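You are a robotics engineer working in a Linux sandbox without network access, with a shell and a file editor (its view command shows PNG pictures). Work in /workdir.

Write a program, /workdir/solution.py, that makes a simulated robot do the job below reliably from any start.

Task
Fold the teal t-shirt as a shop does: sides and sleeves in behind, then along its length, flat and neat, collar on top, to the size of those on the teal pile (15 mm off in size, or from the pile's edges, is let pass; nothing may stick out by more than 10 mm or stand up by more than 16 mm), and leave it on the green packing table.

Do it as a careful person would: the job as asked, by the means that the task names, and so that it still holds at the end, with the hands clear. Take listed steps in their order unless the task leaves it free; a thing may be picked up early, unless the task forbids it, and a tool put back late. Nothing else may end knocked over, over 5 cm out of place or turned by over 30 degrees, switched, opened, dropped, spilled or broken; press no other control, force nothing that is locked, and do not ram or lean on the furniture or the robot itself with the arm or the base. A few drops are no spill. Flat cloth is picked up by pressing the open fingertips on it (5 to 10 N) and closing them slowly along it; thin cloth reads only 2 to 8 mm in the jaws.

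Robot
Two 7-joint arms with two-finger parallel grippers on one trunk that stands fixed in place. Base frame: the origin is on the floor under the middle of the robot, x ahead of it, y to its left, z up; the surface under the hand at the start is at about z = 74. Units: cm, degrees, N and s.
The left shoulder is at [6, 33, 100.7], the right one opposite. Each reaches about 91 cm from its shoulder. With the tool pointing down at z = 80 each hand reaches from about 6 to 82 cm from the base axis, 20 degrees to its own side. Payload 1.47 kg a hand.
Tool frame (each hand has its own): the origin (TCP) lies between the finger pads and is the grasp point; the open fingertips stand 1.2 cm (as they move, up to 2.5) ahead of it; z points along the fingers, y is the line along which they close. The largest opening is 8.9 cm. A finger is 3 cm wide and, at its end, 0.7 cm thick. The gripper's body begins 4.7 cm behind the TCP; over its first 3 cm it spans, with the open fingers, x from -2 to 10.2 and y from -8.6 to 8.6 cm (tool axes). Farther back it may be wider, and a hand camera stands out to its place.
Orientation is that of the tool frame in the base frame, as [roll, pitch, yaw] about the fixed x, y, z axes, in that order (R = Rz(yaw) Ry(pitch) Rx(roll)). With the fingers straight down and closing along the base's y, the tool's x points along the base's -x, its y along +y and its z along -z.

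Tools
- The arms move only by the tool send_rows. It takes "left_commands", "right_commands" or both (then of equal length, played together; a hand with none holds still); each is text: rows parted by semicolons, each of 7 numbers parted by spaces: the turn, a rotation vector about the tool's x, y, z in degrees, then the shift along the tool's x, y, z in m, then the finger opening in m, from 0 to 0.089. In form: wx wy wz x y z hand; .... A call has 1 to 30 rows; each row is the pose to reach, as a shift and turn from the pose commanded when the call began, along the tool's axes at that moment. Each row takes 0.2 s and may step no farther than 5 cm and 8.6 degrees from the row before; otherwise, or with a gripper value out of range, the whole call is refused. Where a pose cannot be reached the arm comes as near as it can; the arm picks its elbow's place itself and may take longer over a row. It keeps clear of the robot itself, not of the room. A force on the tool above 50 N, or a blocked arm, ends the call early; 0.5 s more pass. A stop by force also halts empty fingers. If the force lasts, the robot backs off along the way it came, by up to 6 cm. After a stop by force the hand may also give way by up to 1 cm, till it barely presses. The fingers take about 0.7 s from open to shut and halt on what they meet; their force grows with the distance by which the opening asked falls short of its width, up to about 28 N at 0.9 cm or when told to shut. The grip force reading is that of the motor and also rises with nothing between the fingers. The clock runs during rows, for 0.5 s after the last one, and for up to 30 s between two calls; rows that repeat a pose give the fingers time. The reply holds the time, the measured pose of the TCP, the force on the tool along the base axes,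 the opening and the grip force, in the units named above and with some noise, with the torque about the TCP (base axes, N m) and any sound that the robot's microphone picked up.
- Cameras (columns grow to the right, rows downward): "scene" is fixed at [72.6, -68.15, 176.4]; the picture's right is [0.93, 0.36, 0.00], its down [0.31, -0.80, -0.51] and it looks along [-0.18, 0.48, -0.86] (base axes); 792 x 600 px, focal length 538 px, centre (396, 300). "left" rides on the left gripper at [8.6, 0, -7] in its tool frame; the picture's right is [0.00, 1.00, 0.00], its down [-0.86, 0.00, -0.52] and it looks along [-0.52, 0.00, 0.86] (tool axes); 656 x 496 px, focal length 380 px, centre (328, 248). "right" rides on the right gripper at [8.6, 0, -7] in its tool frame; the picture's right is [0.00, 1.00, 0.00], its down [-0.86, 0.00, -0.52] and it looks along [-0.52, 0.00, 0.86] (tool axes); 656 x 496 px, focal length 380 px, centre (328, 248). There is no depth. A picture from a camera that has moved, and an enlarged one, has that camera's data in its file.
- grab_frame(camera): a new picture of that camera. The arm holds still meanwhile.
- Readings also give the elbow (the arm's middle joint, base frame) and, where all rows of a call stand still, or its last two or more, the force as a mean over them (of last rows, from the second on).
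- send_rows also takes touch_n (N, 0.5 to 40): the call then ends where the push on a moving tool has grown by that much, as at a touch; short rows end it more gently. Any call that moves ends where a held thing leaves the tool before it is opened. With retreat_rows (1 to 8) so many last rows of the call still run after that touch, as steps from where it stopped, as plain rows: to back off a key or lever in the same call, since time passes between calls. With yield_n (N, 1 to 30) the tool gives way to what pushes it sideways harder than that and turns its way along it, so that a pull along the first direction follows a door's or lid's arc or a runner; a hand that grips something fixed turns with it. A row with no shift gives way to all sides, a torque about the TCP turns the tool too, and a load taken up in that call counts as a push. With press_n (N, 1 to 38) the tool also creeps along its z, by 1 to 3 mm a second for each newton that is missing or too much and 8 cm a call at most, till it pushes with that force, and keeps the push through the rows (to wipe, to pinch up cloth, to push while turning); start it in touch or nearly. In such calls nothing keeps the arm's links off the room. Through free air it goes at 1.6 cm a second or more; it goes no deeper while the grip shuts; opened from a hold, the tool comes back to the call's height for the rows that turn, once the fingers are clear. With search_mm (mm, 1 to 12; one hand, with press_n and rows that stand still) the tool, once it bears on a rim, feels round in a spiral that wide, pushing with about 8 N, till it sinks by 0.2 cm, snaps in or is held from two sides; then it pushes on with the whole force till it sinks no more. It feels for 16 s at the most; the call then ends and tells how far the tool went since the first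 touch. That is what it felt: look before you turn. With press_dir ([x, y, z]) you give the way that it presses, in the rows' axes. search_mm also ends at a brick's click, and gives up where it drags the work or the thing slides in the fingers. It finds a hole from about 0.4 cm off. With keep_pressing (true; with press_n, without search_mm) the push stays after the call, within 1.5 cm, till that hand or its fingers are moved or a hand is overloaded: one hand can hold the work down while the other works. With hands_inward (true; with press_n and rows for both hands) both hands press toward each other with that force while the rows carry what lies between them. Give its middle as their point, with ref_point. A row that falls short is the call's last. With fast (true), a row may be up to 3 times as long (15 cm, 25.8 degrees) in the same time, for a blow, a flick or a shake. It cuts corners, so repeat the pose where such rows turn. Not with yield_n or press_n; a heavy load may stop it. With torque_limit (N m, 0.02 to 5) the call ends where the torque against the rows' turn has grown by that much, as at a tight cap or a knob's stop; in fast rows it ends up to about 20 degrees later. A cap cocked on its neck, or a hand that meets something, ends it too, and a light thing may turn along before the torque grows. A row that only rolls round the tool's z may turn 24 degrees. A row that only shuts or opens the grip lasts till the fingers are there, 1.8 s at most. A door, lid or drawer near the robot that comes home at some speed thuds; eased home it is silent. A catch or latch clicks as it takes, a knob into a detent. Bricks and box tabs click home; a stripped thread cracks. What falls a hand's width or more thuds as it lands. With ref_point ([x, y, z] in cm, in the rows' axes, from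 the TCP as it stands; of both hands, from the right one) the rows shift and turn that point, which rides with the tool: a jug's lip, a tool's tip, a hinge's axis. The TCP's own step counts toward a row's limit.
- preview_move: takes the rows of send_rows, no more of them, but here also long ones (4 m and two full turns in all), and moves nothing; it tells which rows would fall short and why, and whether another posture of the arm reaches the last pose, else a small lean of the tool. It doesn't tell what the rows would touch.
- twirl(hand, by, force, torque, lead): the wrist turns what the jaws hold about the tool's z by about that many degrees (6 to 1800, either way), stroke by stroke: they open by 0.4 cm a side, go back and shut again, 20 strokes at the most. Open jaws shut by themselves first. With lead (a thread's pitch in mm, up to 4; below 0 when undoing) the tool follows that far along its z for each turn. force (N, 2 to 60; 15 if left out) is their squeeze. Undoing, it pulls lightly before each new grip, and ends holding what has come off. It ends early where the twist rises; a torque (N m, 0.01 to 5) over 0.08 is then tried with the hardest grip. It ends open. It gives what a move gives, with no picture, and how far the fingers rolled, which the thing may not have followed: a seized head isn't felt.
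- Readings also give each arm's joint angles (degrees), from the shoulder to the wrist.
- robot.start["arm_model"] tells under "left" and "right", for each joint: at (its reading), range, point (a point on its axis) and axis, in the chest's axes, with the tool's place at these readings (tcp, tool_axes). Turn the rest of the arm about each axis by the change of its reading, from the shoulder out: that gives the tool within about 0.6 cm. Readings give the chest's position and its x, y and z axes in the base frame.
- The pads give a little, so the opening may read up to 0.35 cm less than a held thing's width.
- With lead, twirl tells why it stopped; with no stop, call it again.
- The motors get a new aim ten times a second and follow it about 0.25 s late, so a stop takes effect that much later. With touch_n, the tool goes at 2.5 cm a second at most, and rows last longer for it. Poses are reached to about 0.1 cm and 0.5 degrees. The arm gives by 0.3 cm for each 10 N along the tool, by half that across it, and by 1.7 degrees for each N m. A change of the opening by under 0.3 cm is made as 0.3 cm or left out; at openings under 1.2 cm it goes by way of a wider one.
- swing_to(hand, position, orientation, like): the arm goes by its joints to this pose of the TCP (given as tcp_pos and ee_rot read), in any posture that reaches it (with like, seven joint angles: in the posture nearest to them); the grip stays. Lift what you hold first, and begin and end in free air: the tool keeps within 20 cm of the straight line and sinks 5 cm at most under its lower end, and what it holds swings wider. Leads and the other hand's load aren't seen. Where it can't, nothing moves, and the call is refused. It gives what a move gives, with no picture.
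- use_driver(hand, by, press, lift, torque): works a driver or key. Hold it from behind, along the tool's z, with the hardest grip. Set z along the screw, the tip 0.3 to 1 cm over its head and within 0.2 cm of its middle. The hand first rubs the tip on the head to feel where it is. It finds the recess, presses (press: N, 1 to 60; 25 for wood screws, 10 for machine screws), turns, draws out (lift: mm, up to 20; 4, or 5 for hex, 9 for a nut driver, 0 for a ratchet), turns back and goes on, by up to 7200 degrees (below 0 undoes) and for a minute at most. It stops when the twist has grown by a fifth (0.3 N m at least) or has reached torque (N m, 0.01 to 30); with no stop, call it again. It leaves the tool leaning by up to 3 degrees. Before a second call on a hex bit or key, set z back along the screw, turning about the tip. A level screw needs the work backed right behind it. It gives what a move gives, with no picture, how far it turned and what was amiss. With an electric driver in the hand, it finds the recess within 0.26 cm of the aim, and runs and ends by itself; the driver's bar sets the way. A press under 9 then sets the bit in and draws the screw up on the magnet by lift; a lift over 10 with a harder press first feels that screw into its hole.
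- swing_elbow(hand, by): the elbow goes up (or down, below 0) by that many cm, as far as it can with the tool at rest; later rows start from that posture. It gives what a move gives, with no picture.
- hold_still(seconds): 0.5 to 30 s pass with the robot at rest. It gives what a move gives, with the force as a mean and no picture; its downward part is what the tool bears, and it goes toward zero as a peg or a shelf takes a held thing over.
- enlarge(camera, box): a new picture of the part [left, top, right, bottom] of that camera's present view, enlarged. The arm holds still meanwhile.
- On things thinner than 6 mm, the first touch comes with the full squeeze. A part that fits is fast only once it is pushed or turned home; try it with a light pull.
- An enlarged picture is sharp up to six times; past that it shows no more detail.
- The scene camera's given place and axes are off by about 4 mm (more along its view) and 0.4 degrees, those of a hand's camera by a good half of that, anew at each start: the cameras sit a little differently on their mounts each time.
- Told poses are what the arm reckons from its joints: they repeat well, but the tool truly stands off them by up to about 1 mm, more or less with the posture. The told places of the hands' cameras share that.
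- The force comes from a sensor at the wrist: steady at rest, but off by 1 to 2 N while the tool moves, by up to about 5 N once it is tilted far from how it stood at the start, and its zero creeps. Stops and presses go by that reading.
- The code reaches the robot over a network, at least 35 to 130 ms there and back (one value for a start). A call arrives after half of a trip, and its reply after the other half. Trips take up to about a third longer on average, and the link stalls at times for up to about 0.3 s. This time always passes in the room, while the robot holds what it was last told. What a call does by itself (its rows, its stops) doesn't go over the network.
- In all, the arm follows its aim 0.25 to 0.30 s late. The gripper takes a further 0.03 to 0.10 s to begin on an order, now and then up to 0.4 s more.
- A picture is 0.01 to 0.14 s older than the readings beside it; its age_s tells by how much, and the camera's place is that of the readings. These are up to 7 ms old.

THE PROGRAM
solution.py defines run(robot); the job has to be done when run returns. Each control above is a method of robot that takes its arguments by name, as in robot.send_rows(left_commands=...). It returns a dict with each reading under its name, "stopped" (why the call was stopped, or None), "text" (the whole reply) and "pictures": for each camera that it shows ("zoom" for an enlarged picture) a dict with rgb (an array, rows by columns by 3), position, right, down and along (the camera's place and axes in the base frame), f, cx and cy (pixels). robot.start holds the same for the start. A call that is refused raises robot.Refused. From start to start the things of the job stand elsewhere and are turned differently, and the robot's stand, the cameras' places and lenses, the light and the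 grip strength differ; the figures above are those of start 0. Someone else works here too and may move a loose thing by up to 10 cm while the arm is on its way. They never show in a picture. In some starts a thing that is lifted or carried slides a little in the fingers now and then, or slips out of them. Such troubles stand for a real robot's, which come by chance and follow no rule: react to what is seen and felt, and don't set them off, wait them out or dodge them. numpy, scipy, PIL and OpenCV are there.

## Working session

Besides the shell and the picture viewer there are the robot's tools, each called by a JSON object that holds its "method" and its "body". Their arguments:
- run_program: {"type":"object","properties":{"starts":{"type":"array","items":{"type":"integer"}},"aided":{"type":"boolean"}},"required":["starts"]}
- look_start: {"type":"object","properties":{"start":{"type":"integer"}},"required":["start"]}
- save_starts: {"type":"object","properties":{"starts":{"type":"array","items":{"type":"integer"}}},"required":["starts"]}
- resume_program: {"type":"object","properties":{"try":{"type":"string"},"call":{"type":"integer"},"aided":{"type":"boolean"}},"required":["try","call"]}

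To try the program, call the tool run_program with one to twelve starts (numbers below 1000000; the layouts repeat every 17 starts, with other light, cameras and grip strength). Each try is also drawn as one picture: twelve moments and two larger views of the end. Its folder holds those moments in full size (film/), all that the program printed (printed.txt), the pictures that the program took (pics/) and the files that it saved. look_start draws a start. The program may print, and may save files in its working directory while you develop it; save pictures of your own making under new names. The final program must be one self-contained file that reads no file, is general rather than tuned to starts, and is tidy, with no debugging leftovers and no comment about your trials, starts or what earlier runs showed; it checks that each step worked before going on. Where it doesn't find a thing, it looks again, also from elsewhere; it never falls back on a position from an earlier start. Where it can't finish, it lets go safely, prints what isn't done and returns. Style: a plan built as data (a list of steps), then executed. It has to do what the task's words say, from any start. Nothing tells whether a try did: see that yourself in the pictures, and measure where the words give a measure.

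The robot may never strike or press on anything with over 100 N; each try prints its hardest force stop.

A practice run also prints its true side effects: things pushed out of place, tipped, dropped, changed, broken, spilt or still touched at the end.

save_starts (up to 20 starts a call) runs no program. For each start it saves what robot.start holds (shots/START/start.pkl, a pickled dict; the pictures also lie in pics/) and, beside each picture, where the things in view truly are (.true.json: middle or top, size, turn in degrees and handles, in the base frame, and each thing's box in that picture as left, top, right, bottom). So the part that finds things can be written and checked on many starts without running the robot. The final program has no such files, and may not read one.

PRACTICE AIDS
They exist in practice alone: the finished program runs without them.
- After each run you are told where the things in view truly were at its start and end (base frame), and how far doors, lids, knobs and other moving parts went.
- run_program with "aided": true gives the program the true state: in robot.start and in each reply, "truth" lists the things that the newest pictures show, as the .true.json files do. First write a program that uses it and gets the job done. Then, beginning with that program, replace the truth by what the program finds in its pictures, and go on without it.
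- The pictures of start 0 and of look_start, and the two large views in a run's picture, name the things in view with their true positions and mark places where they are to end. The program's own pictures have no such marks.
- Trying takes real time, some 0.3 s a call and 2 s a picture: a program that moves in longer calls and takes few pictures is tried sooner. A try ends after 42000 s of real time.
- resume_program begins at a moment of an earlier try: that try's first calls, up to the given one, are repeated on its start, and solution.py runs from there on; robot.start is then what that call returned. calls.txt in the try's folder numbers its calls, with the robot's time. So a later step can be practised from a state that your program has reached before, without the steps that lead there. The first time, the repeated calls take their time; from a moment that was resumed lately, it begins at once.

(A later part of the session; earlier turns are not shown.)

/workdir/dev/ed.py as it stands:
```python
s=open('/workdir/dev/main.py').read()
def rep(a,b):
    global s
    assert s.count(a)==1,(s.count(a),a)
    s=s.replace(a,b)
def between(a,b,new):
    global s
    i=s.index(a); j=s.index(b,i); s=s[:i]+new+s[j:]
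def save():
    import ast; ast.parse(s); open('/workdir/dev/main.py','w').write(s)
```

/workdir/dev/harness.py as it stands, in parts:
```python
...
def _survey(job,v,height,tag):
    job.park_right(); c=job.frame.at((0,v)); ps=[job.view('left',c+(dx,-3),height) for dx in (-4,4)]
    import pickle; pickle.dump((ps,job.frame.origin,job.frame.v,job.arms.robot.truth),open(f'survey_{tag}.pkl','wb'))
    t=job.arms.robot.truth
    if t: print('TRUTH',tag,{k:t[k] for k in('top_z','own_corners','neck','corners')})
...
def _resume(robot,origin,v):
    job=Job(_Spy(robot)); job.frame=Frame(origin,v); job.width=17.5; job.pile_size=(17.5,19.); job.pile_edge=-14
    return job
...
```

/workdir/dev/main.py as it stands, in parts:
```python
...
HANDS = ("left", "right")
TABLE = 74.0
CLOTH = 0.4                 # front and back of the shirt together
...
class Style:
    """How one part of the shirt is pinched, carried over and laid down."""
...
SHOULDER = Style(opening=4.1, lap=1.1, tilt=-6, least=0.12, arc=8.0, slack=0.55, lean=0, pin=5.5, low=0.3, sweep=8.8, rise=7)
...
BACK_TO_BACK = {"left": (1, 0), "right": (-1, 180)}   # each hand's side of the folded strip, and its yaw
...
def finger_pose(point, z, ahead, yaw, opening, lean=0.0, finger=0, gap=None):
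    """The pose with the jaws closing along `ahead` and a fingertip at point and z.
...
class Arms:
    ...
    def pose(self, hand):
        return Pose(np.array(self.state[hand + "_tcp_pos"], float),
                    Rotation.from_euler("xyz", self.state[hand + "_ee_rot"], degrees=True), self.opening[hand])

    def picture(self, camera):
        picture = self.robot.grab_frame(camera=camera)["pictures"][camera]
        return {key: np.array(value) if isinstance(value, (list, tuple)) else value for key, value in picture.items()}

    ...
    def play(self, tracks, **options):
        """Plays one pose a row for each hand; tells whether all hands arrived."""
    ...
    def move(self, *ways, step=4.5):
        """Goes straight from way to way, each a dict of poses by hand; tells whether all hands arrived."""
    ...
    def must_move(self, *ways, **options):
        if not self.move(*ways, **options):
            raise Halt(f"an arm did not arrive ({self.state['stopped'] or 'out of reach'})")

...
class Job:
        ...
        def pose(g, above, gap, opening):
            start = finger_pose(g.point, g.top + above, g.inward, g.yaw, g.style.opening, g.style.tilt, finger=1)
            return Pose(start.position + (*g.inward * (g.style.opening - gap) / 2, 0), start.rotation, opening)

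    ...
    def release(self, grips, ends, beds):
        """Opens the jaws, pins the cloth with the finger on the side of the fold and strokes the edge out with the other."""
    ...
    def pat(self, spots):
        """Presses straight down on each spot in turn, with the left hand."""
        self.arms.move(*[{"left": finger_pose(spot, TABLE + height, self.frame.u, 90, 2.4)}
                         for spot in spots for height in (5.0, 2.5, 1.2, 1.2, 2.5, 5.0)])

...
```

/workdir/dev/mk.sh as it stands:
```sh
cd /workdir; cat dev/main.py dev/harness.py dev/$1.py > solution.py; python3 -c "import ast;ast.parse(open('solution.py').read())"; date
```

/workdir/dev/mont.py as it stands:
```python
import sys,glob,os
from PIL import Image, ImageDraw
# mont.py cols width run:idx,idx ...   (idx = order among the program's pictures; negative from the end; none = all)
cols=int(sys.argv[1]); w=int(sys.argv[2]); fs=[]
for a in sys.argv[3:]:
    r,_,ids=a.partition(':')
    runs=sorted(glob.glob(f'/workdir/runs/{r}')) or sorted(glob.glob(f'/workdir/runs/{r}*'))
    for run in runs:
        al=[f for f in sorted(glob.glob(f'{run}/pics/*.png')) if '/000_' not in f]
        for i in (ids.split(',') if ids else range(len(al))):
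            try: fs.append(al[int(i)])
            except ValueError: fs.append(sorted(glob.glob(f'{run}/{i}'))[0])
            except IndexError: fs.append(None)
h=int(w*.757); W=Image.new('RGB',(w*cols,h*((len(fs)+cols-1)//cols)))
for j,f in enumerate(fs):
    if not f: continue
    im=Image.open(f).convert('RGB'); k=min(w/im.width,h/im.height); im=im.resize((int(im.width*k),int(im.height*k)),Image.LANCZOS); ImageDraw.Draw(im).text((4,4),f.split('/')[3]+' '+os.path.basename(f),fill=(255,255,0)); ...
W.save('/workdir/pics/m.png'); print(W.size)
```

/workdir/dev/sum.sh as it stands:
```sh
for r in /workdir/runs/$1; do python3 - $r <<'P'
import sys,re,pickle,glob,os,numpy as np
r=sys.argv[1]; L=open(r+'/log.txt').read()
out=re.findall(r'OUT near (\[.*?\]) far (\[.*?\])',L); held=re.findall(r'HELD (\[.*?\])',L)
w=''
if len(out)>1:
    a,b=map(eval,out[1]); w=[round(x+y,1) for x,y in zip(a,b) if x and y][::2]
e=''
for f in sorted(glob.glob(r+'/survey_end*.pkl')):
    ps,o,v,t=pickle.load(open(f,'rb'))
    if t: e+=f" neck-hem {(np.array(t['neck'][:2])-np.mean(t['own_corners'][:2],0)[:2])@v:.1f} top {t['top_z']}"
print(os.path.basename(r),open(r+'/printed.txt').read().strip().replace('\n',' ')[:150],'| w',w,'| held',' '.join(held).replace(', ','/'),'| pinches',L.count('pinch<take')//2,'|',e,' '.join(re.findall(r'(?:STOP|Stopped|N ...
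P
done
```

View /workdir/pics/strip.png

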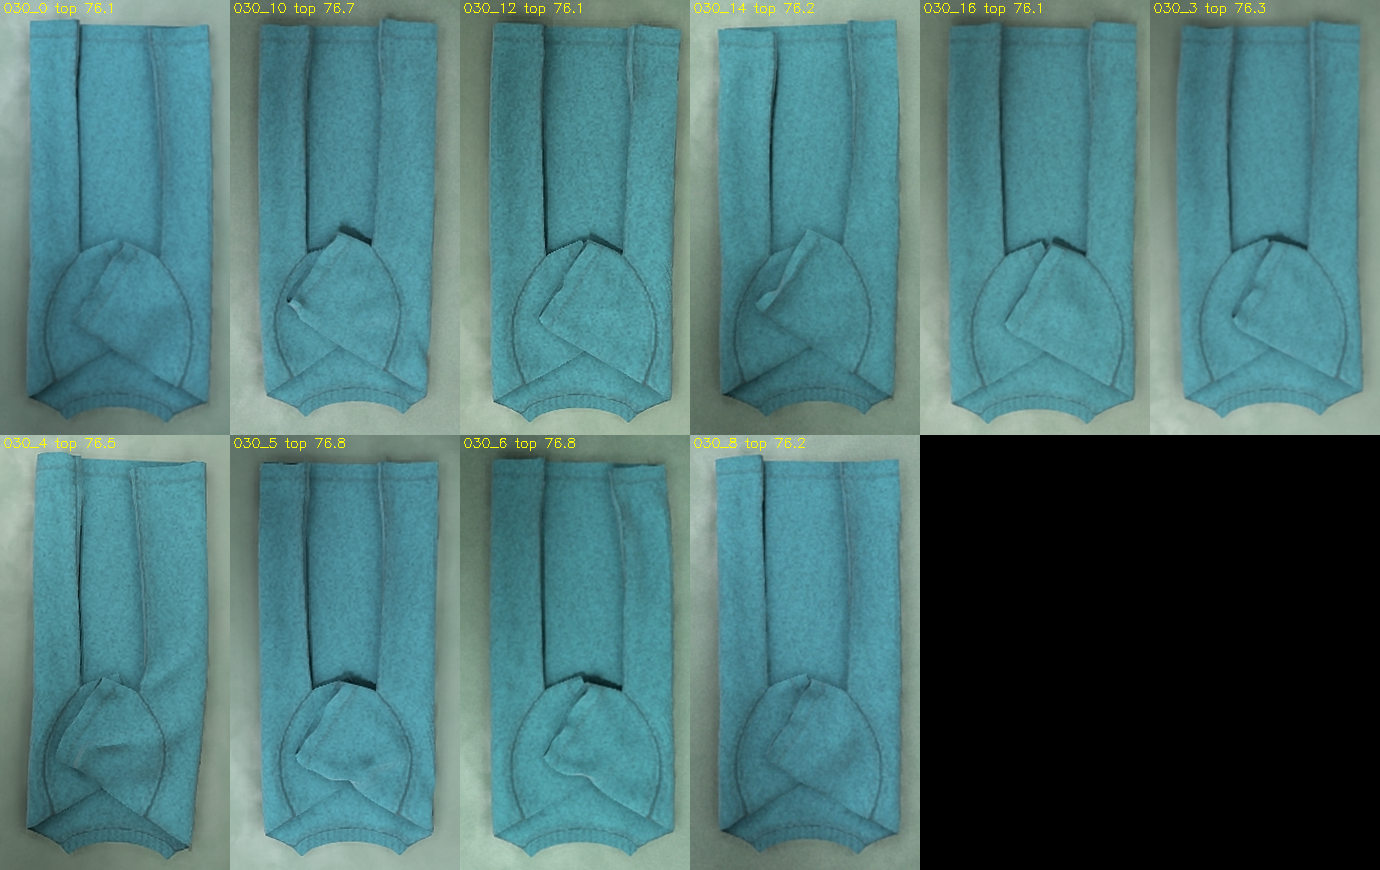

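View /workdir/pics/pre.png

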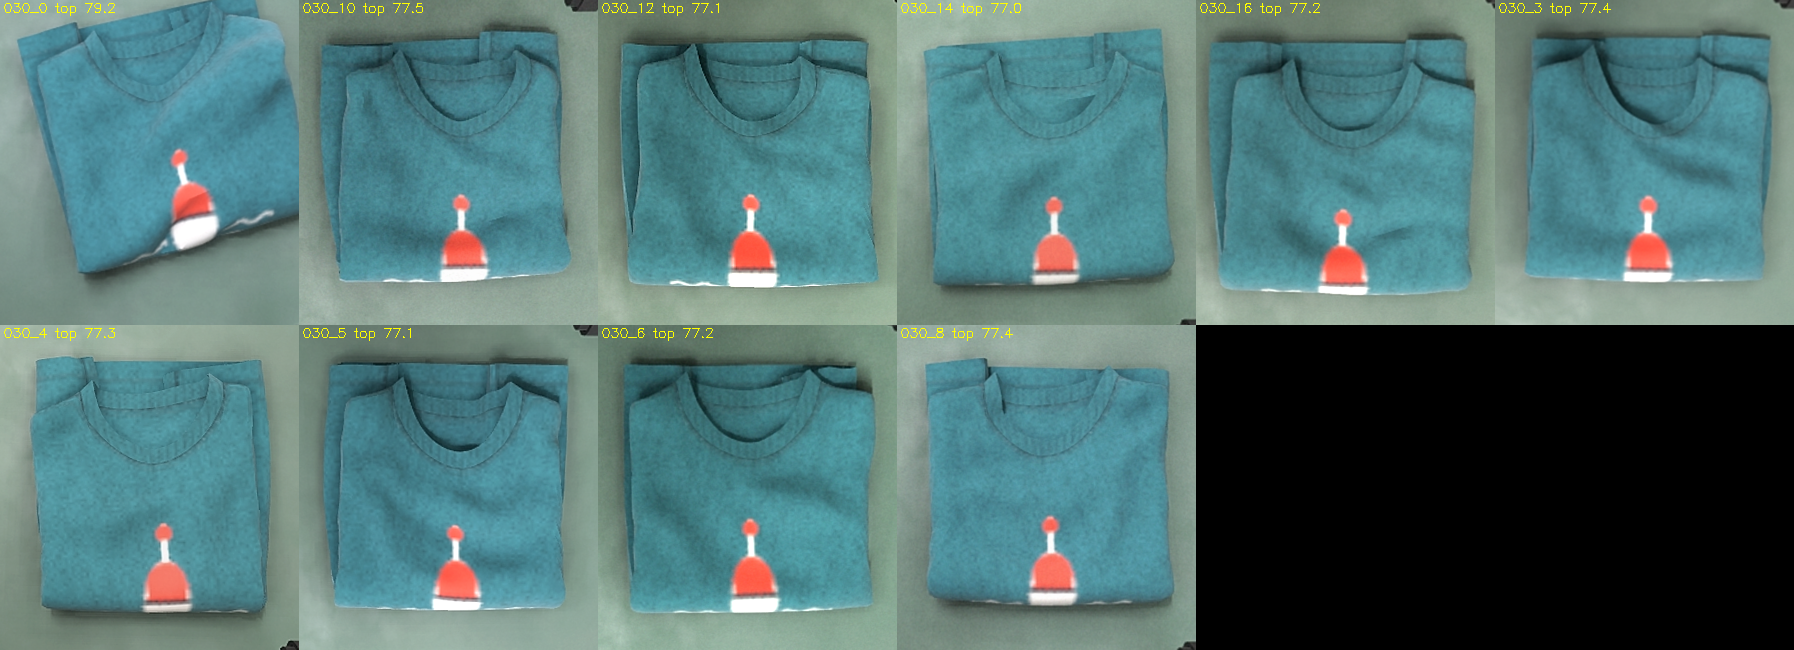

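```bash
cd /workdir; sed -n '34,40p;55,62p' runs/030_start0/calls.txt | cut -c1-110; grep -A12 'carry<fold ' runs/030_start0/log.txt | tail -13 | cut -c1-150;  grep -A8 'carry<fold ' runs/030_start4/log.txt | sed -n 11,19p | cut -c1-150; grep OUT runs/030_start4/log.txt
```

```text
34 45.5 s send_rows
35 49.1 s send_rows
36 49.2 s grab_frame
37 49.2 s grab_frame
38 54.3 s send_rows
39 55.5 s send_rows
40 57.1 s swing_to
55 74.5 s send_rows
56 78.7 s send_rows
57 78.7 s grab_frame
58 78.8 s grab_frame
59 83.7 s send_rows
60 84.8 s send_rows
61 87.4 s swing_to
62 90.0 s swing_to
#56 carry<fold t=78.7 real=1520 
     l [49.92, 24.04, 78.6] [180, 0, 0] F [-1.0, -0.5, 0.9] gap 0.6 gf 14.5 q [-55, 35, 67, 130, -48, 46, 45]
     r [33.26, 23.65, 78.65] [-180, 0, -180] F [0.8, -0.2, 0.9] gap 0.6 gf 15.7 q [70, 43, -8, 86, 7, 52, -120]
#57 grab_frame left ['_rl2', 'fold']
#58 grab_frame right ['_rl2', 'fold']
HELD [0.6, 0.6] neck [41.6, 21.8, 76.7] mid [41.5, 20.5, 75.2]
#59 release<_rl2 t=83.7 real=1690 
     l [49.95, 23.12, 81.93] [-173, 0, 0] F [-0.1, 0.2, -0.3] gap 8.88 gf 0.1 q [-51, 29, 69, 128, -44, 53, 47]
     r [33.19, 22.51, 81.99] [173, 0, -180] F [0.0, 0.3, 0.1] gap 8.79 gf 0.1 q [70, 34, -8, 97, 11, 44, -124]
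#60 rise<park_right t=84.8 real=1720 
     l [49.97, 23.1, 91.96] [-173, 0, 0] F [0.1, 0.5, -0.4] gap 8.85 gf 0.0 q [-69, 22, 91, 123, -32, 64, 38]
     r [33.15, 22.42, 91.94] [173, 0, 180] F [-0.2, 0.4, 0.1] gap 8.79 gf 0.0 q [70, 26, -9, 92, 8, 56, -122]
#61 go<park_right t=87.4 real=1731 
#35 carry<fold t=51.6 real=1266 
     l [44.14, 28.51, 77.96] [170, 0, 92] F [0.1, 0.2, 0.2] gap 0.48 gf 5.9 q [42, 3, -34, 155, 0, 12, 100]
     r [40.57, 0.39, 78.45] [180, 0, 64] F [0.0, 0.0, -0.1] gap 0.39 gf 4.4 q [65, 20, -21, 126, 12, 36, -28]
#36 grab_frame left ['_rl2', 'fold']
#37 grab_frame right ['_rl2', 'fold']
HELD [0.48, 0.39] neck [42.1, -6.9, 74.2] mid [41.6, 10.7, 74.7]
#38 release<_rl2 t=56.9 real=1415 
     l [43.47, 28.5, 81.68] [-173, 0, 92] F [0.2, 0.2, 0.1] gap 5.47 gf 0.0 q [46, 3, -40, 141, 4, 44, 96]
     r [40.7, 0.35, 81.62] [-175, 0, 64] F [-0.1, 0.4, -0.2] gap 7.47 gf 0.0 q [63, 17, -21, 123, 16, 44, -33]
OUT near [10.2, 10.2, 10.1, 9.9, 9.5, 9.3, 9.5, 9.6, 9.5] far [15.4, 15.4, 15.3, 15.2, 15.2, 20.9, 23.7, 20.5, 14.6] v [-0.4 40.2] area 1029
OUT near [7.9, 8.1, 8.2, 8.3, 8.2, 8.4, 8.7, 8.7, 8.9] far [9.0, 9.1, 9.2, 9.3, 9.1, 8.8, 8.4, 8.0, 7.8] v [-0.9 39.9] area 665
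OUT near [8.7, 9.3, 8.8, 8.5, None, None, None, None, None] far [8.7, 9.1, 9.1, 8.9, None, None, None, None, None] v [-0.4 19. ] area 322
```

```bash
cd /workdir; cat > dev/e19.py <<'E'
def run(robot):
    job=_resume(robot,(41.6,31.3),(0,-1)); A=job.arms; A.opening={h:0. for h in HANDS}
    ahead=np.array([0,1.]); s=SHOULDER; bed=TABLE+3*CLOTH
    P={h:A.pose(h).position[:2]+ahead*.2 for h in HANDS}
    def way(back,z,o,lean): return {h:finger_pose(P[h]-ahead*back,bed+z,ahead,BACK_TO_BACK[h][1],o,lean,finger=-1) for h in HANDS}
    def pics():
        for h in HANDS: A.picture(h)
    A.move(*[way(*p,0) for p in [(0.4, 1.1, 2.0), (1.0, 1.3, 3.0), (1.0, 2.5, 3.0), (1.0, 4.5, 3.0)]],way(5.5,4.5,1.3,-7)); pics()
    A.move(way(5.5,2.2,1.3,-7),way(5.5,.3,1.3,-7),way(5.5,.3,1.3,-7)); pics()
    for part in np.array_split(np.linspace(1.3,8.8,10)[1:],3):
        A.move(*[way(5.5,.3,g,-7) for g in part]); pics()
    A.move(way(5.5,2.2,8.8,-7),way(5.5,5,8.8,-7))
    _survey(job,9.5,34,'pre')
E
bash dev/mk.sh e19
```

```text
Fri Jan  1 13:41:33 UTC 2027
```

{"method": "resume_program", "body": {"try": "runs/030_start0", "call": 56, "aided": true}}

```text
start 0: the program ran to its end; ended at 96 s after 23 calls; force stops 0; side effects: none; picture: runs/031_start0/film.png
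truly, at the start (base frame, cm): green packing table top [52.5, 8.0, 74.0], turned 90.0 degrees; teal t-shirt middle [47.7, 12.5, 74.2], its own corners (two of the hem, then the upper outer ends) [[34.4, 34.2, 74.2], [64.4, 31.7, 74.3], [69.8, 0.5, 74.3], [23.9, 4.4, 74.3]], the middle of its top edge [46.1, -5.4, 74.2], 100% lying open; folded teal t-shirt middle [37.1, -25.9, 77.0], turned -77.0 degrees; folded teal t-shirt middle [37.5, -25.0, 75.0], turned -80.0 degrees; yellow polishing cloth middle [68.5, 55.1, 76.3], its own corners [[65.3, 56.3, 74.7], [66.2, 48.7, 74.1], [70.3, 59.1, 78.3], [73.0, 68.9, 73.7]], 22% lying open
truly, at the end (base frame, cm): green packing table top [52.5, 8.0, 74.0], turned 90.0 degrees; teal t-shirt middle [41.6, 20.8, 75.1], its own corners (two of the hem, then the upper outer ends) [[36.7, 31.6, 75.7], [45.2, 30.7, 75.1], [38.0, 21.6, 74.5], [44.4, 21.5, 75.0]], the middle of its top edge [41.2, 29.1, 74.6], 29% lying open; folded teal t-shirt middle [37.1, -25.9, 77.0], turned -77.0 degrees; folded teal t-shirt middle [37.5, -25.0, 75.0], turned -80.0 degrees; white laundry tub middle [68.3, -32.9, 78.2], turned -95.0 degrees
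```

```bash
cd /workdir; r=$(ls -d runs/031*); echo $r; grep -v grab $r/log.txt | cut -c1-110 | head -20; python3 dev/mont.py 4 440 031:0,2,4,6,8,10,1,3,5,7,9,11
```

```text
runs/031_start0
#1 run<_run_code t=80.7 real=27 
     l [49.94, 19.1, 82.21] [-173, 0, 0] F [0.1, 0.5, -0.2] gap 1.32 gf 0.0 q [-44, 31, 68, 125, -45, 55, 52]
     r [33.19, 18.69, 82.21] [173, 0, 180] F [-0.2, 0.3, 0.1] gap 1.32 gf 0.1 q [69, 28, -8, 106, 10, 40, -126
#4 run<_run_code t=81.9 real=39 
     l [49.98, 19.11, 78.06] [-173, 0, 0] F [-0.1, 0.3, 0.2] gap 1.32 gf 0.1 q [-39, 35, 61, 125, -50, 52, 55]
     r [33.26, 18.71, 78.05] [173, 0, 180] F [-0.1, 0.5, 0.7] gap 1.29 gf 0.1 q [67, 32, -6, 107, 12, 35, -127
#7 run<_run_code t=83.2 real=58 
     l [49.85, 20.32, 77.98] [-173, 0, 0] F [0.3, 0.0, 0.1] gap 3.75 gf 0.4 q [-41, 35, 61, 126, -50, 51, 54]
     r [33.27, 19.92, 78.04] [173, 0, 180] F [-0.1, 0.0, 0.5] gap 3.75 gf 0.3 q [67, 34, -6, 104, 11, 36, -126
#10 run<_run_code t=84.5 real=77 
     l [49.99, 21.63, 77.76] [-173, 0, 0] F [0.0, -0.2, 0.0] gap 6.24 gf 0.1 q [-43, 35, 61, 126, -51, 51, 53]
     r [33.29, 21.29, 77.68] [173, 0, -180] F [0.1, -0.3, 0.8] gap 6.27 gf 0.4 q [68, 36, -6, 101, 11, 37, -12
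#13 run<_run_code t=85.8 real=96 
     l [49.86, 22.92, 77.21] [-173, 0, 0] F [0.0, 0.2, 0.1] gap 8.76 gf 0.1 q [-44, 34, 61, 128, -52, 49, 53]
     r [33.28, 22.5, 77.26] [173, 0, -180] F [0.0, -0.2, 0.3] gap 8.85 gf 0.7 q [69, 39, -7, 97, 12, 38, -125]
#16 run<_run_code t=86.9 real=109 
     l [49.91, 23.03, 81.92] [-173, 0, 0] F [0.1, 0.3, -0.4] gap 8.76 gf 0.0 q [-51, 29, 69, 127, -44, 53, 47]
     r [33.29, 22.56, 81.91] [173, 0, -180] F [0.1, -0.2, -0.1] gap 8.79 gf 0.1 q [69, 34, -7, 97, 10, 43, -12
#17 rise<park_right t=88.0 real=110 
     l [49.95, 23.03, 91.99] [-173, 0, 0] F [0.2, 0.7, -0.1] gap 8.76 gf 0.1 q [-68, 22, 90, 122, -32, 64, 38]
(1760, 999)
```

View /workdir/pics/m.png

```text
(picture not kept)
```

```bash
cd /workdir; cat > /tmp/p3.py <<'E'
import sys; sys.path.insert(0,'/workdir/dev')
import ed
from ed import rep,between,save
between("    pin: float ","SHOULDER_INSET =",'''    pin: float       # how far behind the place of release one finger holds the cloth down for smoothing
    sweep: float     # how far from it the other finger strokes the pinched edge out


HEM = Style(opening=3.0, lap=0.0, tilt=0, least=0.12, arc=2.3, slack=0.5, lean=10, pin=1.6, sweep=5.5)
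CUFF = Style(opening=3.0, lap=0.35, tilt=0, least=0.32, arc=5.0, slack=1.7, lean=0, pin=4.0, sweep=7.5)
SHOULDER = Style(opening=4.1, lap=1.1, tilt=-6, least=0.12, arc=8.0, slack=0.4, lean=0, pin=5.0, sweep=8.8)
''')
rep("PINCH_FORCE = 7.0\n","PINCH_FORCE = 7.0\nPIN_FORCE = 4.0\nSTROKE_TILT = 10            # keeps the stroking finger lighter on the cloth than the one that holds it down\n")
between("    def release(self","    def pat(",'''    def release(self, grips, ends, beds):
        """Opens the jaws, pins the cloth with the finger on the side of the fold and strokes the edge out with the other."""
        def pose(hand, back, z, opening, lean):
            point, ahead = ends[hand]
            return finger_pose(point - ahead * back, beds[hand] + z, ahead, grips[hand].yaw, opening, lean, finger=-1)

        def pinning(z, share):
            return {hand: pose(hand, g.style.pin, z, 1.3 + (g.style.sweep - 1.3) * share, -STROKE_TILT) for hand, g in grips.items()}

        off = [{hand: pose(hand, *step, g.style.lean) for hand, g in grips.items()}
               for step in ((0.4, 1.1, 2.0), (1.0, 1.3, 3.0), (1.0, 2.5, 3.0), (1.0, 4.5, 3.0))]
        self.arms.must_move(*off, pinning(4.5, 0), pinning(2.0, 0), pinning(0.2, 0))
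        stroke = [pinning(0.2, share) for share in (0, 0, 0, *np.linspace(0, 1, 10))]
        self.arms.play({hand: [way[hand] for way in stroke] for hand in grips}, press_n=PIN_FORCE)
        self.arms.must_move(pinning(2.0, 1), pinning(5.0, 1))

''')
save()
E
python3 /tmp/p3.py; bash dev/mk.sh e18
```

```text
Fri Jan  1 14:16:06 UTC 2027
```

{"method": "run_program", "body": {"starts": [5,16,12,10,6,3,4,8,0,14], "aided": true}}

```text
start 5: the program ran to its end; ended at 126 s after 83 calls; force stops 0; side effects: none; picture: runs/032_start5/film.png
truly, at the start (base frame, cm): green packing table top [52.4, 8.0, 74.0], turned 90.0 degrees; teal t-shirt middle [47.7, 13.5, 74.2], its own corners (two of the hem, then the upper outer ends) [[61.5, -7.9, 74.2], [31.5, -6.1, 74.3], [25.3, 25.0, 74.3], [71.3, 22.2, 74.3]], the middle of its top edge [48.8, 31.5, 74.2], 100% lying open; folded teal t-shirt middle [36.9, -24.3, 77.0], turned -83.0 degrees; folded teal t-shirt middle [37.4, -23.4, 75.0], turned -85.0 degrees; yellow polishing cloth middle [68.5, 55.1, 76.3], its own corners [[65.3, 56.4, 74.7], [66.2, 48.8, 74.1], [70.3, 59.1, 78.3], [73.0, 69.0, 73.7]], 22% lying open; white laundry tub middle [66.3, -25.9, 78.2], turned -84.0 degrees
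truly, at the end (base frame, cm): green packing table top [52.4, 8.0, 74.0], turned 90.0 degrees; teal t-shirt middle [41.5, 3.0, 75.0], its own corners (two of the hem, then the upper outer ends) [[44.9, -7.4, 75.8], [36.1, -7.1, 75.4], [45.2, 1.6, 75.5], [37.4, 0.1, 74.7]], the middle of its top edge [42.2, -5.5, 74.7], 31% lying open; folded teal t-shirt middle [36.9, -24.3, 77.0], turned -83.0 degrees; folded teal t-shirt middle [37.4, -23.4, 75.0], turned -85.0 degrees; white laundry tub middle [66.3, -25.9, 78.2], turned -84.0 degrees

start 16: the program ran to its end; ended at 126 s after 83 calls; force stops 0; side effects: none; picture: runs/032_start16/film.png
truly, at the start (base frame, cm): green packing table top [52.4, 8.0, 74.0], turned 90.0 degrees; teal t-shirt middle [47.7, 13.5, 74.2], its own corners (two of the hem, then the upper outer ends) [[61.0, -8.2, 74.2], [31.0, -5.7, 74.3], [25.6, 25.5, 74.3], [71.5, 21.7, 74.3]], the middle of its top edge [49.2, 31.4, 74.2], 100% lying open; yellow polishing cloth middle [68.5, 55.1, 76.3], its own corners [[65.3, 56.4, 74.7], [66.2, 48.8, 74.1], [70.3, 59.1, 78.3], [73.0, 69.0, 73.7]], 22% lying open; folded teal t-shirt middle [37.2, -23.3, 77.0], turned -94.0 degrees; folded teal t-shirt middle [37.8, -22.8, 75.0], turned -97.0 degrees; white laundry tub middle [68.4, -26.9, 78.2], turned -98.0 degrees
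truly, at the end (base frame, cm): green packing table top [52.4, 8.0, 74.0], turned 90.0 degrees; teal t-shirt middle [41.9, 3.4, 75.0], its own corners (two of the hem, then the upper outer ends) [[46.3, -6.7, 75.5], [36.2, -7.3, 75.4], [45.4, 3.3, 76.0], [44.0, 2.5, 74.5]], the middle of its top edge [42.0, -4.9, 74.6], 32% lying open; folded teal t-shirt middle [37.2, -23.3, 77.0], turned -94.0 degrees; folded teal t-shirt middle [37.8, -22.8, 75.0], turned -97.0 degrees; white laundry tub middle [68.4, -26.9, 78.2], turned -98.0 degrees

start 12: the program ran to its end; ended at 131 s after 83 calls; force stops 0; side effects: none; picture: runs/032_start12/film.png
truly, at the start (base frame, cm): green packing table top [52.5, 8.0, 74.0], turned 90.0 degrees; teal t-shirt middle [47.7, 13.5, 74.2], its own corners (two of the hem, then the upper outer ends) [[61.7, -7.8, 74.2], [31.6, -6.2, 74.3], [25.3, 24.8, 74.3], [71.3, 22.4, 74.3]], the middle of its top edge [48.7, 31.5, 74.2], 100% lying open; folded teal t-shirt middle [38.5, -24.0, 77.0], turned -80.0 degrees; folded teal t-shirt middle [38.9, -23.1, 75.0], turned -82.0 degrees; yellow polishing cloth middle [68.5, 55.1, 76.3], its own corners [[65.3, 56.3, 74.7], [66.2, 48.7, 74.1], [70.3, 59.1, 78.3], [73.0, 68.9, 73.7]], 22% lying open
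truly, at the end (base frame, cm): green packing table top [52.5, 8.0, 74.0], turned 90.0 degrees; teal t-shirt middle [41.9, 3.4, 74.9], its own corners (two of the hem, then the upper outer ends) [[47.0, -7.2, 75.1], [36.3, -6.8, 75.3], [45.9, 2.8, 75.4], [39.0, 1.3, 74.5]], the middle of its top edge [42.2, -5.0, 74.6], 32% lying open; folded teal t-shirt middle [38.5, -24.0, 77.0], turned -80.0 degrees; folded teal t-shirt middle [38.9, -23.1, 75.0], turned -82.0 degrees; white laundry tub middle [67.8, -34.8, 78.2], turned -90.0 degrees

start 10: the program ran to its end; ended at 136 s after 83 calls; force stops 0; side effects: none; picture: runs/032_start10/film.png
truly, at the start (base frame, cm): green packing table top [52.5, 8.0, 74.0], turned 90.0 degrees; teal t-shirt middle [47.7, 13.5, 74.2], its own corners (two of the hem, then the upper outer ends) [[64.4, -5.7, 74.2], [34.3, -8.2, 74.3], [23.9, 21.7, 74.3], [69.8, 25.5, 74.3]], the middle of its top edge [46.2, 31.4, 74.2], 100% lying open; folded teal t-shirt middle [37.0, -26.3, 77.0], turned -84.0 degrees; folded teal t-shirt middle [37.6, -25.5, 75.0], turned -86.0 degrees; white laundry tub middle [67.2, -28.2, 78.2], turned -82.0 degrees
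truly, at the end (base frame, cm): green packing table top [52.5, 8.0, 74.0], turned 90.0 degrees; teal t-shirt middle [41.5, 3.2, 75.0], its own corners (two of the hem, then the upper outer ends) [[44.3, -6.7, 75.0], [36.0, -6.5, 75.5], [44.8, 2.0, 75.3], [37.3, 1.2, 74.6]], the middle of its top edge [41.8, -5.4, 74.6], 30% lying open; folded teal t-shirt middle [37.0, -26.3, 77.0], turned -84.0 degrees; folded teal t-shirt middle [37.6, -25.5, 75.0], turned -86.0 degrees; white laundry tub middle [67.2, -28.2, 78.2], turned -82.0 degrees

start 6: the program ran to its end; ended at 140 s after 86 calls; force stops 0; side effects: none; picture: runs/032_start6/film.png
truly, at the start (base frame, cm): green packing table top [52.4, 8.0, 74.0], turned 90.0 degrees; teal t-shirt middle [47.7, 13.5, 74.2], its own corners (two of the hem, then the upper outer ends) [[63.6, -6.3, 74.2], [33.5, -7.6, 74.3], [24.2, 22.6, 74.3], [70.2, 24.6, 74.3]], the middle of its top edge [46.9, 31.5, 74.2], 100% lying open; folded teal t-shirt middle [39.7, -23.3, 77.0], turned -85.0 degrees; folded teal t-shirt middle [40.3, -22.7, 75.0], turned -88.0 degrees
truly, at the end (base frame, cm): green packing table top [52.4, 8.0, 74.0], turned 90.0 degrees; teal t-shirt middle [42.0, 3.1, 74.9], its own corners (two of the hem, then the upper outer ends) [[48.1, -6.9, 75.1], [36.7, -7.8, 75.4], [45.6, 2.3, 75.0], [39.7, 0.5, 74.6]], the middle of its top edge [42.7, -5.0, 74.6], 32% lying open; folded teal t-shirt middle [39.7, -23.3, 77.0], turned -85.0 degrees; folded teal t-shirt middle [40.3, -22.7, 75.0], turned -88.0 degrees; white laundry tub middle [68.3, -29.2, 78.2], turned -91.0 degrees

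start 3: the program ran to its end; ended at 137 s after 88 calls; force stops 0; side effects: none; picture: runs/032_start3/film.png
truly, at the start (base frame, cm): green packing table top [57.4, 8.0, 74.0], turned 90.0 degrees; teal t-shirt middle [52.7, 13.5, 74.2], its own corners (two of the hem, then the upper outer ends) [[66.6, -7.9, 74.2], [36.5, -6.1, 74.3], [30.3, 25.0, 74.3], [76.3, 22.3, 74.3]], the middle of its top edge [53.8, 31.5, 74.2], 100% lying open; folded teal t-shirt middle [42.0, -23.2, 77.0], turned -92.0 degrees; folded teal t-shirt middle [42.5, -22.7, 75.0], turned -95.0 degrees; yellow polishing cloth middle [73.5, 55.2, 76.3], its own corners [[70.3, 56.4, 74.7], [71.2, 48.8, 74.1], [75.3, 59.2, 78.3], [78.0, 69.0, 73.7]], 22% lying open
truly, at the end (base frame, cm): green packing table top [57.4, 8.0, 74.0], turned 90.0 degrees; teal t-shirt middle [41.5, 3.1, 74.9], its own corners (two of the hem, then the upper outer ends) [[46.5, -7.1, 75.7], [36.4, -6.8, 75.6], [44.9, 2.5, 75.1], [38.8, 0.0, 74.5]], the middle of its top edge [41.4, -5.1, 74.6], 32% lying open; folded teal t-shirt middle [42.0, -23.2, 77.0], turned -92.0 degrees; folded teal t-shirt middle [42.5, -22.7, 75.0], turned -95.0 degrees; white laundry tub middle [72.2, -31.5, 78.2], turned -91.0 degrees

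start 4: the program ran to its end; ended at 124 s after 83 calls; force stops 0; side effects: none; picture: runs/032_start4/film.png
truly, at the start (base frame, cm): green packing table top [52.4, 8.0, 74.0], turned 90.0 degrees; teal t-shirt middle [47.7, 12.6, 74.2], its own corners (two of the hem, then the upper outer ends) [[33.2, 33.5, 74.2], [63.3, 32.6, 74.3], [70.4, 1.7, 74.3], [24.4, 3.1, 74.3]], the middle of its top edge [47.1, -5.5, 74.2], 100% lying open; folded teal t-shirt middle [35.7, -23.9, 77.0], turned -91.0 degrees; folded teal t-shirt middle [36.2, -23.4, 75.0], turned -94.0 degrees; yellow polishing cloth middle [68.5, 55.1, 76.3], its own corners [[65.3, 56.4, 74.7], [66.2, 48.8, 74.1], [70.3, 59.1, 78.3], [73.0, 69.0, 73.7]], 22% lying open; white laundry tub middle [66.5, -27.5, 78.2], turned -76.0 degrees
truly, at the end (base frame, cm): green packing table top [52.4, 8.0, 74.0], turned 90.0 degrees; teal t-shirt middle [41.3, 20.8, 75.0], its own corners (two of the hem, then the upper outer ends) [[35.6, 31.2, 75.8], [44.0, 30.4, 75.5], [36.9, 21.3, 74.7], [44.3, 22.8, 75.3]], the middle of its top edge [40.8, 29.4, 74.6], 30% lying open; folded teal t-shirt middle [35.7, -23.9, 77.0], turned -91.0 degrees; folded teal t-shirt middle [36.2, -23.4, 75.0], turned -94.0 degrees; white laundry tub middle [66.5, -27.5, 78.2], turned -76.0 degrees

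start 8: the program ran to its end; ended at 129 s after 83 calls; force stops 0; side effects: none; picture: runs/032_start8/film.png
truly, at the start (base frame, cm): green packing table top [52.4, 8.0, 74.0], turned 90.0 degrees; teal t-shirt middle [47.7, 12.6, 74.2], its own corners (two of the hem, then the upper outer ends) [[32.9, 33.2, 74.2], [63.0, 32.8, 74.3], [70.6, 2.1, 74.3], [24.5, 2.7, 74.3]], the middle of its top edge [47.5, -5.5, 74.2], 100% lying open; folded teal t-shirt middle [36.7, -23.5, 77.0], turned -104.0 degrees; white laundry tub middle [65.0, -31.7, 78.2], turned -87.0 degrees; yellow polishing cloth middle [68.5, 55.1, 76.3], its own corners [[65.3, 56.4, 74.7], [66.2, 48.8, 74.1], [70.3, 59.1, 78.3], [73.0, 69.0, 73.7]], 22% lying open
truly, at the end (base frame, cm): green packing table top [52.4, 8.0, 74.0], turned 90.0 degrees; teal t-shirt middle [41.6, 21.0, 75.0], its own corners (two of the hem, then the upper outer ends) [[36.5, 31.1, 75.2], [46.1, 30.9, 75.1], [37.3, 22.6, 74.8], [44.8, 23.3, 75.1]], the middle of its top edge [41.7, 29.8, 74.6], 31% lying open; folded teal t-shirt middle [36.7, -23.5, 77.0], turned -104.0 degrees; folded teal t-shirt middle [37.1, -23.1, 75.0], turned -106.0 degrees; white laundry tub middle [65.0, -31.7, 78.2], turned -87.0 degrees

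start 0: the program ran to its end; ended at 124 s after 83 calls; force stops 0; side effects: none; picture: runs/032_start0/film.png
truly, at the start (base frame, cm): green packing table top [52.5, 8.0, 74.0], turned 90.0 degrees; teal t-shirt middle [47.7, 12.5, 74.2], its own corners (two of the hem, then the upper outer ends) [[34.4, 34.2, 74.2], [64.4, 31.7, 74.3], [69.8, 0.5, 74.3], [23.9, 4.4, 74.3]], the middle of its top edge [46.1, -5.4, 74.2], 100% lying open; folded teal t-shirt middle [37.1, -25.9, 77.0], turned -77.0 degrees; folded teal t-shirt middle [37.5, -25.0, 75.0], turned -80.0 degrees; yellow polishing cloth middle [68.5, 55.1, 76.3], its own corners [[65.3, 56.3, 74.7], [66.2, 48.7, 74.1], [70.3, 59.1, 78.3], [73.0, 68.9, 73.7]], 22% lying open
truly, at the end (base frame, cm): green packing table top [52.5, 8.0, 74.0], turned 90.0 degrees; teal t-shirt middle [41.4, 20.6, 75.0], its own corners (two of the hem, then the upper outer ends) [[36.7, 31.2, 75.3], [45.8, 30.2, 75.3], [37.9, 22.7, 74.5], [44.6, 21.9, 75.0]], the middle of its top edge [41.2, 28.9, 74.6], 30% lying open; folded teal t-shirt middle [37.1, -25.9, 77.0], turned -77.0 degrees; folded teal t-shirt middle [37.5, -25.0, 75.0], turned -80.0 degrees; white laundry tub middle [68.3, -32.9, 78.2], turned -95.0 degrees

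start 14: the program ran to its end; ended at 124 s after 83 calls; force stops 0; side effects: none; picture: runs/032_start14/film.png
truly, at the start (base frame, cm): green packing table top [52.4, 8.0, 74.0], turned 90.0 degrees; teal t-shirt middle [47.7, 12.6, 74.2], its own corners (two of the hem, then the upper outer ends) [[33.8, 33.9, 74.2], [63.9, 32.1, 74.3], [70.1, 1.1, 74.3], [24.1, 3.8, 74.3]], the middle of its top edge [46.6, -5.4, 74.2], 100% lying open; folded teal t-shirt middle [33.9, -23.9, 77.0], turned -87.0 degrees; folded teal t-shirt middle [34.5, -23.4, 75.0], turned -90.0 degrees; white laundry tub middle [69.0, -31.4, 78.2], turned -95.0 degrees
truly, at the end (base frame, cm): green packing table top [52.4, 8.0, 74.0], turned 90.0 degrees; teal t-shirt middle [41.8, 21.1, 75.0], its own corners (two of the hem, then the upper outer ends) [[36.6, 31.5, 75.1], [45.4, 31.3, 75.7], [38.2, 22.6, 74.6], [44.4, 22.4, 75.3]], the middle of its top edge [42.1, 29.5, 74.6], 29% lying open; folded teal t-shirt middle [33.9, -23.9, 77.0], turned -87.0 degrees; folded teal t-shirt middle [34.5, -23.4, 75.0], turned -90.0 degrees; white laundry tub middle [69.0, -31.4, 78.2], turned -95.0 degrees
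```

```bash
cd /workdir; bash dev/sum.sh '032_*'; python3 dev/show.py strip '032_*'; python3 dev/show.py pre '032_*'; grep -A2 'release<' runs/032_start0/log.txt | cut -c1-100
```

```text
032_start0  | w [18.3, 18.2, 18.2, 18.1, 18.3] | held [0.48/0.36] [0.51/0.36] [0.69/0.6] | pinches 3 |  neck-hem 1.8 top 76.9 
032_start10  | w [17.3, 18.0, 17.7, 17.5, 17.2] | held [0.34/0.49] [0.34/0.23] [0.61/0.61] | pinches 3 |  neck-hem 1.2 top 76.7 
032_start12  | w [18.7, 18.7, 18.6, 18.3, 18.1] | held [0.35/0.4] [0.35/0.48] [0.72/0.67] | pinches 3 |  neck-hem 2.0 top 76.7 
032_start14  | w [18.3, 17.8, 18.0, 18.1, 18.3] | held [0.33/0.33] [0.45/0.35] [0.53/0.65] | pinches 3 |  neck-hem 1.9 top 76.9 
032_start16  | w [18.1, 18.5, 18.4, 18.5, 18.4] | held [0.49/0.49] [0.36/0.49] [0.69/0.56] | pinches 3 |  neck-hem 2.1 top 76.7 
032_start3  | w [18.1, 18.3, 18.1, 18.3, 18.3] | held [0.36/0.39] [0.36/0.36] [0.53/0.67] | pinches 3 |  neck-hem 1.8 top 76.7 
032_start4  | w [17.7, 17.8, 17.6, 17.7, 17.7] | held [0.37/0.37] [0.53/0.37] [0.69/0.64] | pinches 3 |  neck-hem 1.4 top 77.1 
032_start5  | w [17.6, 17.6, 17.6, 17.6, 17.3] | held [0.4/0.35] [0.33/0.44] [0.68/0.68] | pinches 3 |  neck-hem 1.8 top 77.0 
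032_start6  | w [18.6, 18.6, 18.3, 18.5, 18.6] | held [0.49/0.41] [0.52/0.43] [0.72/0.49] | pinches 3 |  neck-hem 2.3 top 76.7 
032_start8  | w [18.8, 18.2, 17.9, 17.9, 17.6] | held [0.45/0.35] [0.49/0.35] [0.63/0.66] | pinches 3 |  neck-hem 1.2 top 76.7 
#23 release<_rl2 t=28.2 real=924 
     l [33.77, 29.01, 77.18] [170, 0, 90] F [-0.5, -0.1, 1.3] gap 1.29 gf 0.3 q [39, -15, -43, 172, 
     r [38.56, -0.67, 77.12] [170, 0, 122] F [-0.1, 0.3, 1.5] gap 1.23 gf 0.0 q [2, 20, 39, 137, -40
#24 release<_rl2 t=31.4 real=1044 
     l [35.89, 29.0, 77.04] [170, 0, 90] F [-1.3, 0.4, 3.0] gap 5.55 gf 0.3 q [43, -10, -45, 169, -4
     r [41.14, 1.03, 76.86] [170, 0, 122] F [-0.7, -0.1, 1.5] gap 7.47 gf 1.0 q [4, 25, 38, 131, -41
#25 release<_rl2 t=32.3 real=1071 
     l [35.94, 29.1, 81.86] [170, 0, 90] F [-0.1, 0.2, -0.2] gap 5.52 gf 0.1 q [40, -27, -41, 168, -
     r [41.31, 1.0, 81.57] [170, 0, 122] F [0.1, -0.3, -0.4] gap 7.44 gf 0.0 q [-2, 18, 45, 131, -31
--
#40 release<_rl2 t=53.3 real=1638 
     l [47.79, 28.26, 77.2] [-170, 0, 91] F [-0.2, 0.3, 0.8] gap 1.23 gf 0.0 q [40, 21, -34, 129, 18
     r [44.32, -1.12, 77.5] [-170, 0, 61] F [0.7, 0.4, 0.2] gap 1.32 gf 0.1 q [54, 26, -18, 117, 25,
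#41 release<_rl2 t=56.4 real=1758 
     l [45.65, 28.34, 77.06] [-171, 0, 90] F [0.6, 0.3, 3.8] gap 5.55 gf 0.7 q [42, 17, -35, 135, 16
     r [41.33, 0.45, 76.87] [-170, 0, 61] F [0.8, -0.1, 1.2] gap 7.56 gf 0.9 q [57, 25, -17, 120, 24
#42 release<_rl2 t=57.4 real=1786 
     l [45.56, 28.34, 81.67] [-170, 0, 90] F [-0.1, 0.0, -0.2] gap 5.52 gf 0.0 q [44, 10, -38, 133, 
     r [41.45, 0.34, 81.92] [-170, 0, 61] F [-0.1, 0.2, -0.2] gap 7.53 gf 0.0 q [57, 19, -18, 119, 2
--
#63 release<_rl2 t=86.9 real=2331 
     l [49.88, 19.54, 77.92] [-170, 0, 0] F [0.1, 0.1, 0.1] gap 1.23 gf 0.1 q [-37, 36, 60, 124, -52
     r [32.99, 18.95, 77.98] [170, 0, 180] F [-0.3, 0.1, 1.1] gap 1.32 gf 0.1 q [67, 32, -6, 109, 15
#64 release<_rl2 t=90.1 real=2483 
     l [49.7, 23.52, 76.97] [-170, 0, 0] F [0.3, -0.3, 0.9] gap 8.76 gf 0.6 q [-42, 34, 59, 128, -53
     r [32.98, 22.92, 77.09] [170, 0, -180] F [-0.2, -0.6, 0.9] gap 8.85 gf 0.5 q [68, 38, -5, 100, 
#65 release<_rl2 t=91.2 real=2520 
     l [49.77, 23.5, 82.19] [-170, 0, 0] F [0.1, 0.2, -0.1] gap 8.76 gf 0.2 q [-48, 27, 67, 127, -44
     r [32.97, 22.99, 82.15] [170, 0, -180] F [0.0, 0.2, 0.2] gap 8.85 gf 0.1 q [68, 33, -5, 99, 12,
```

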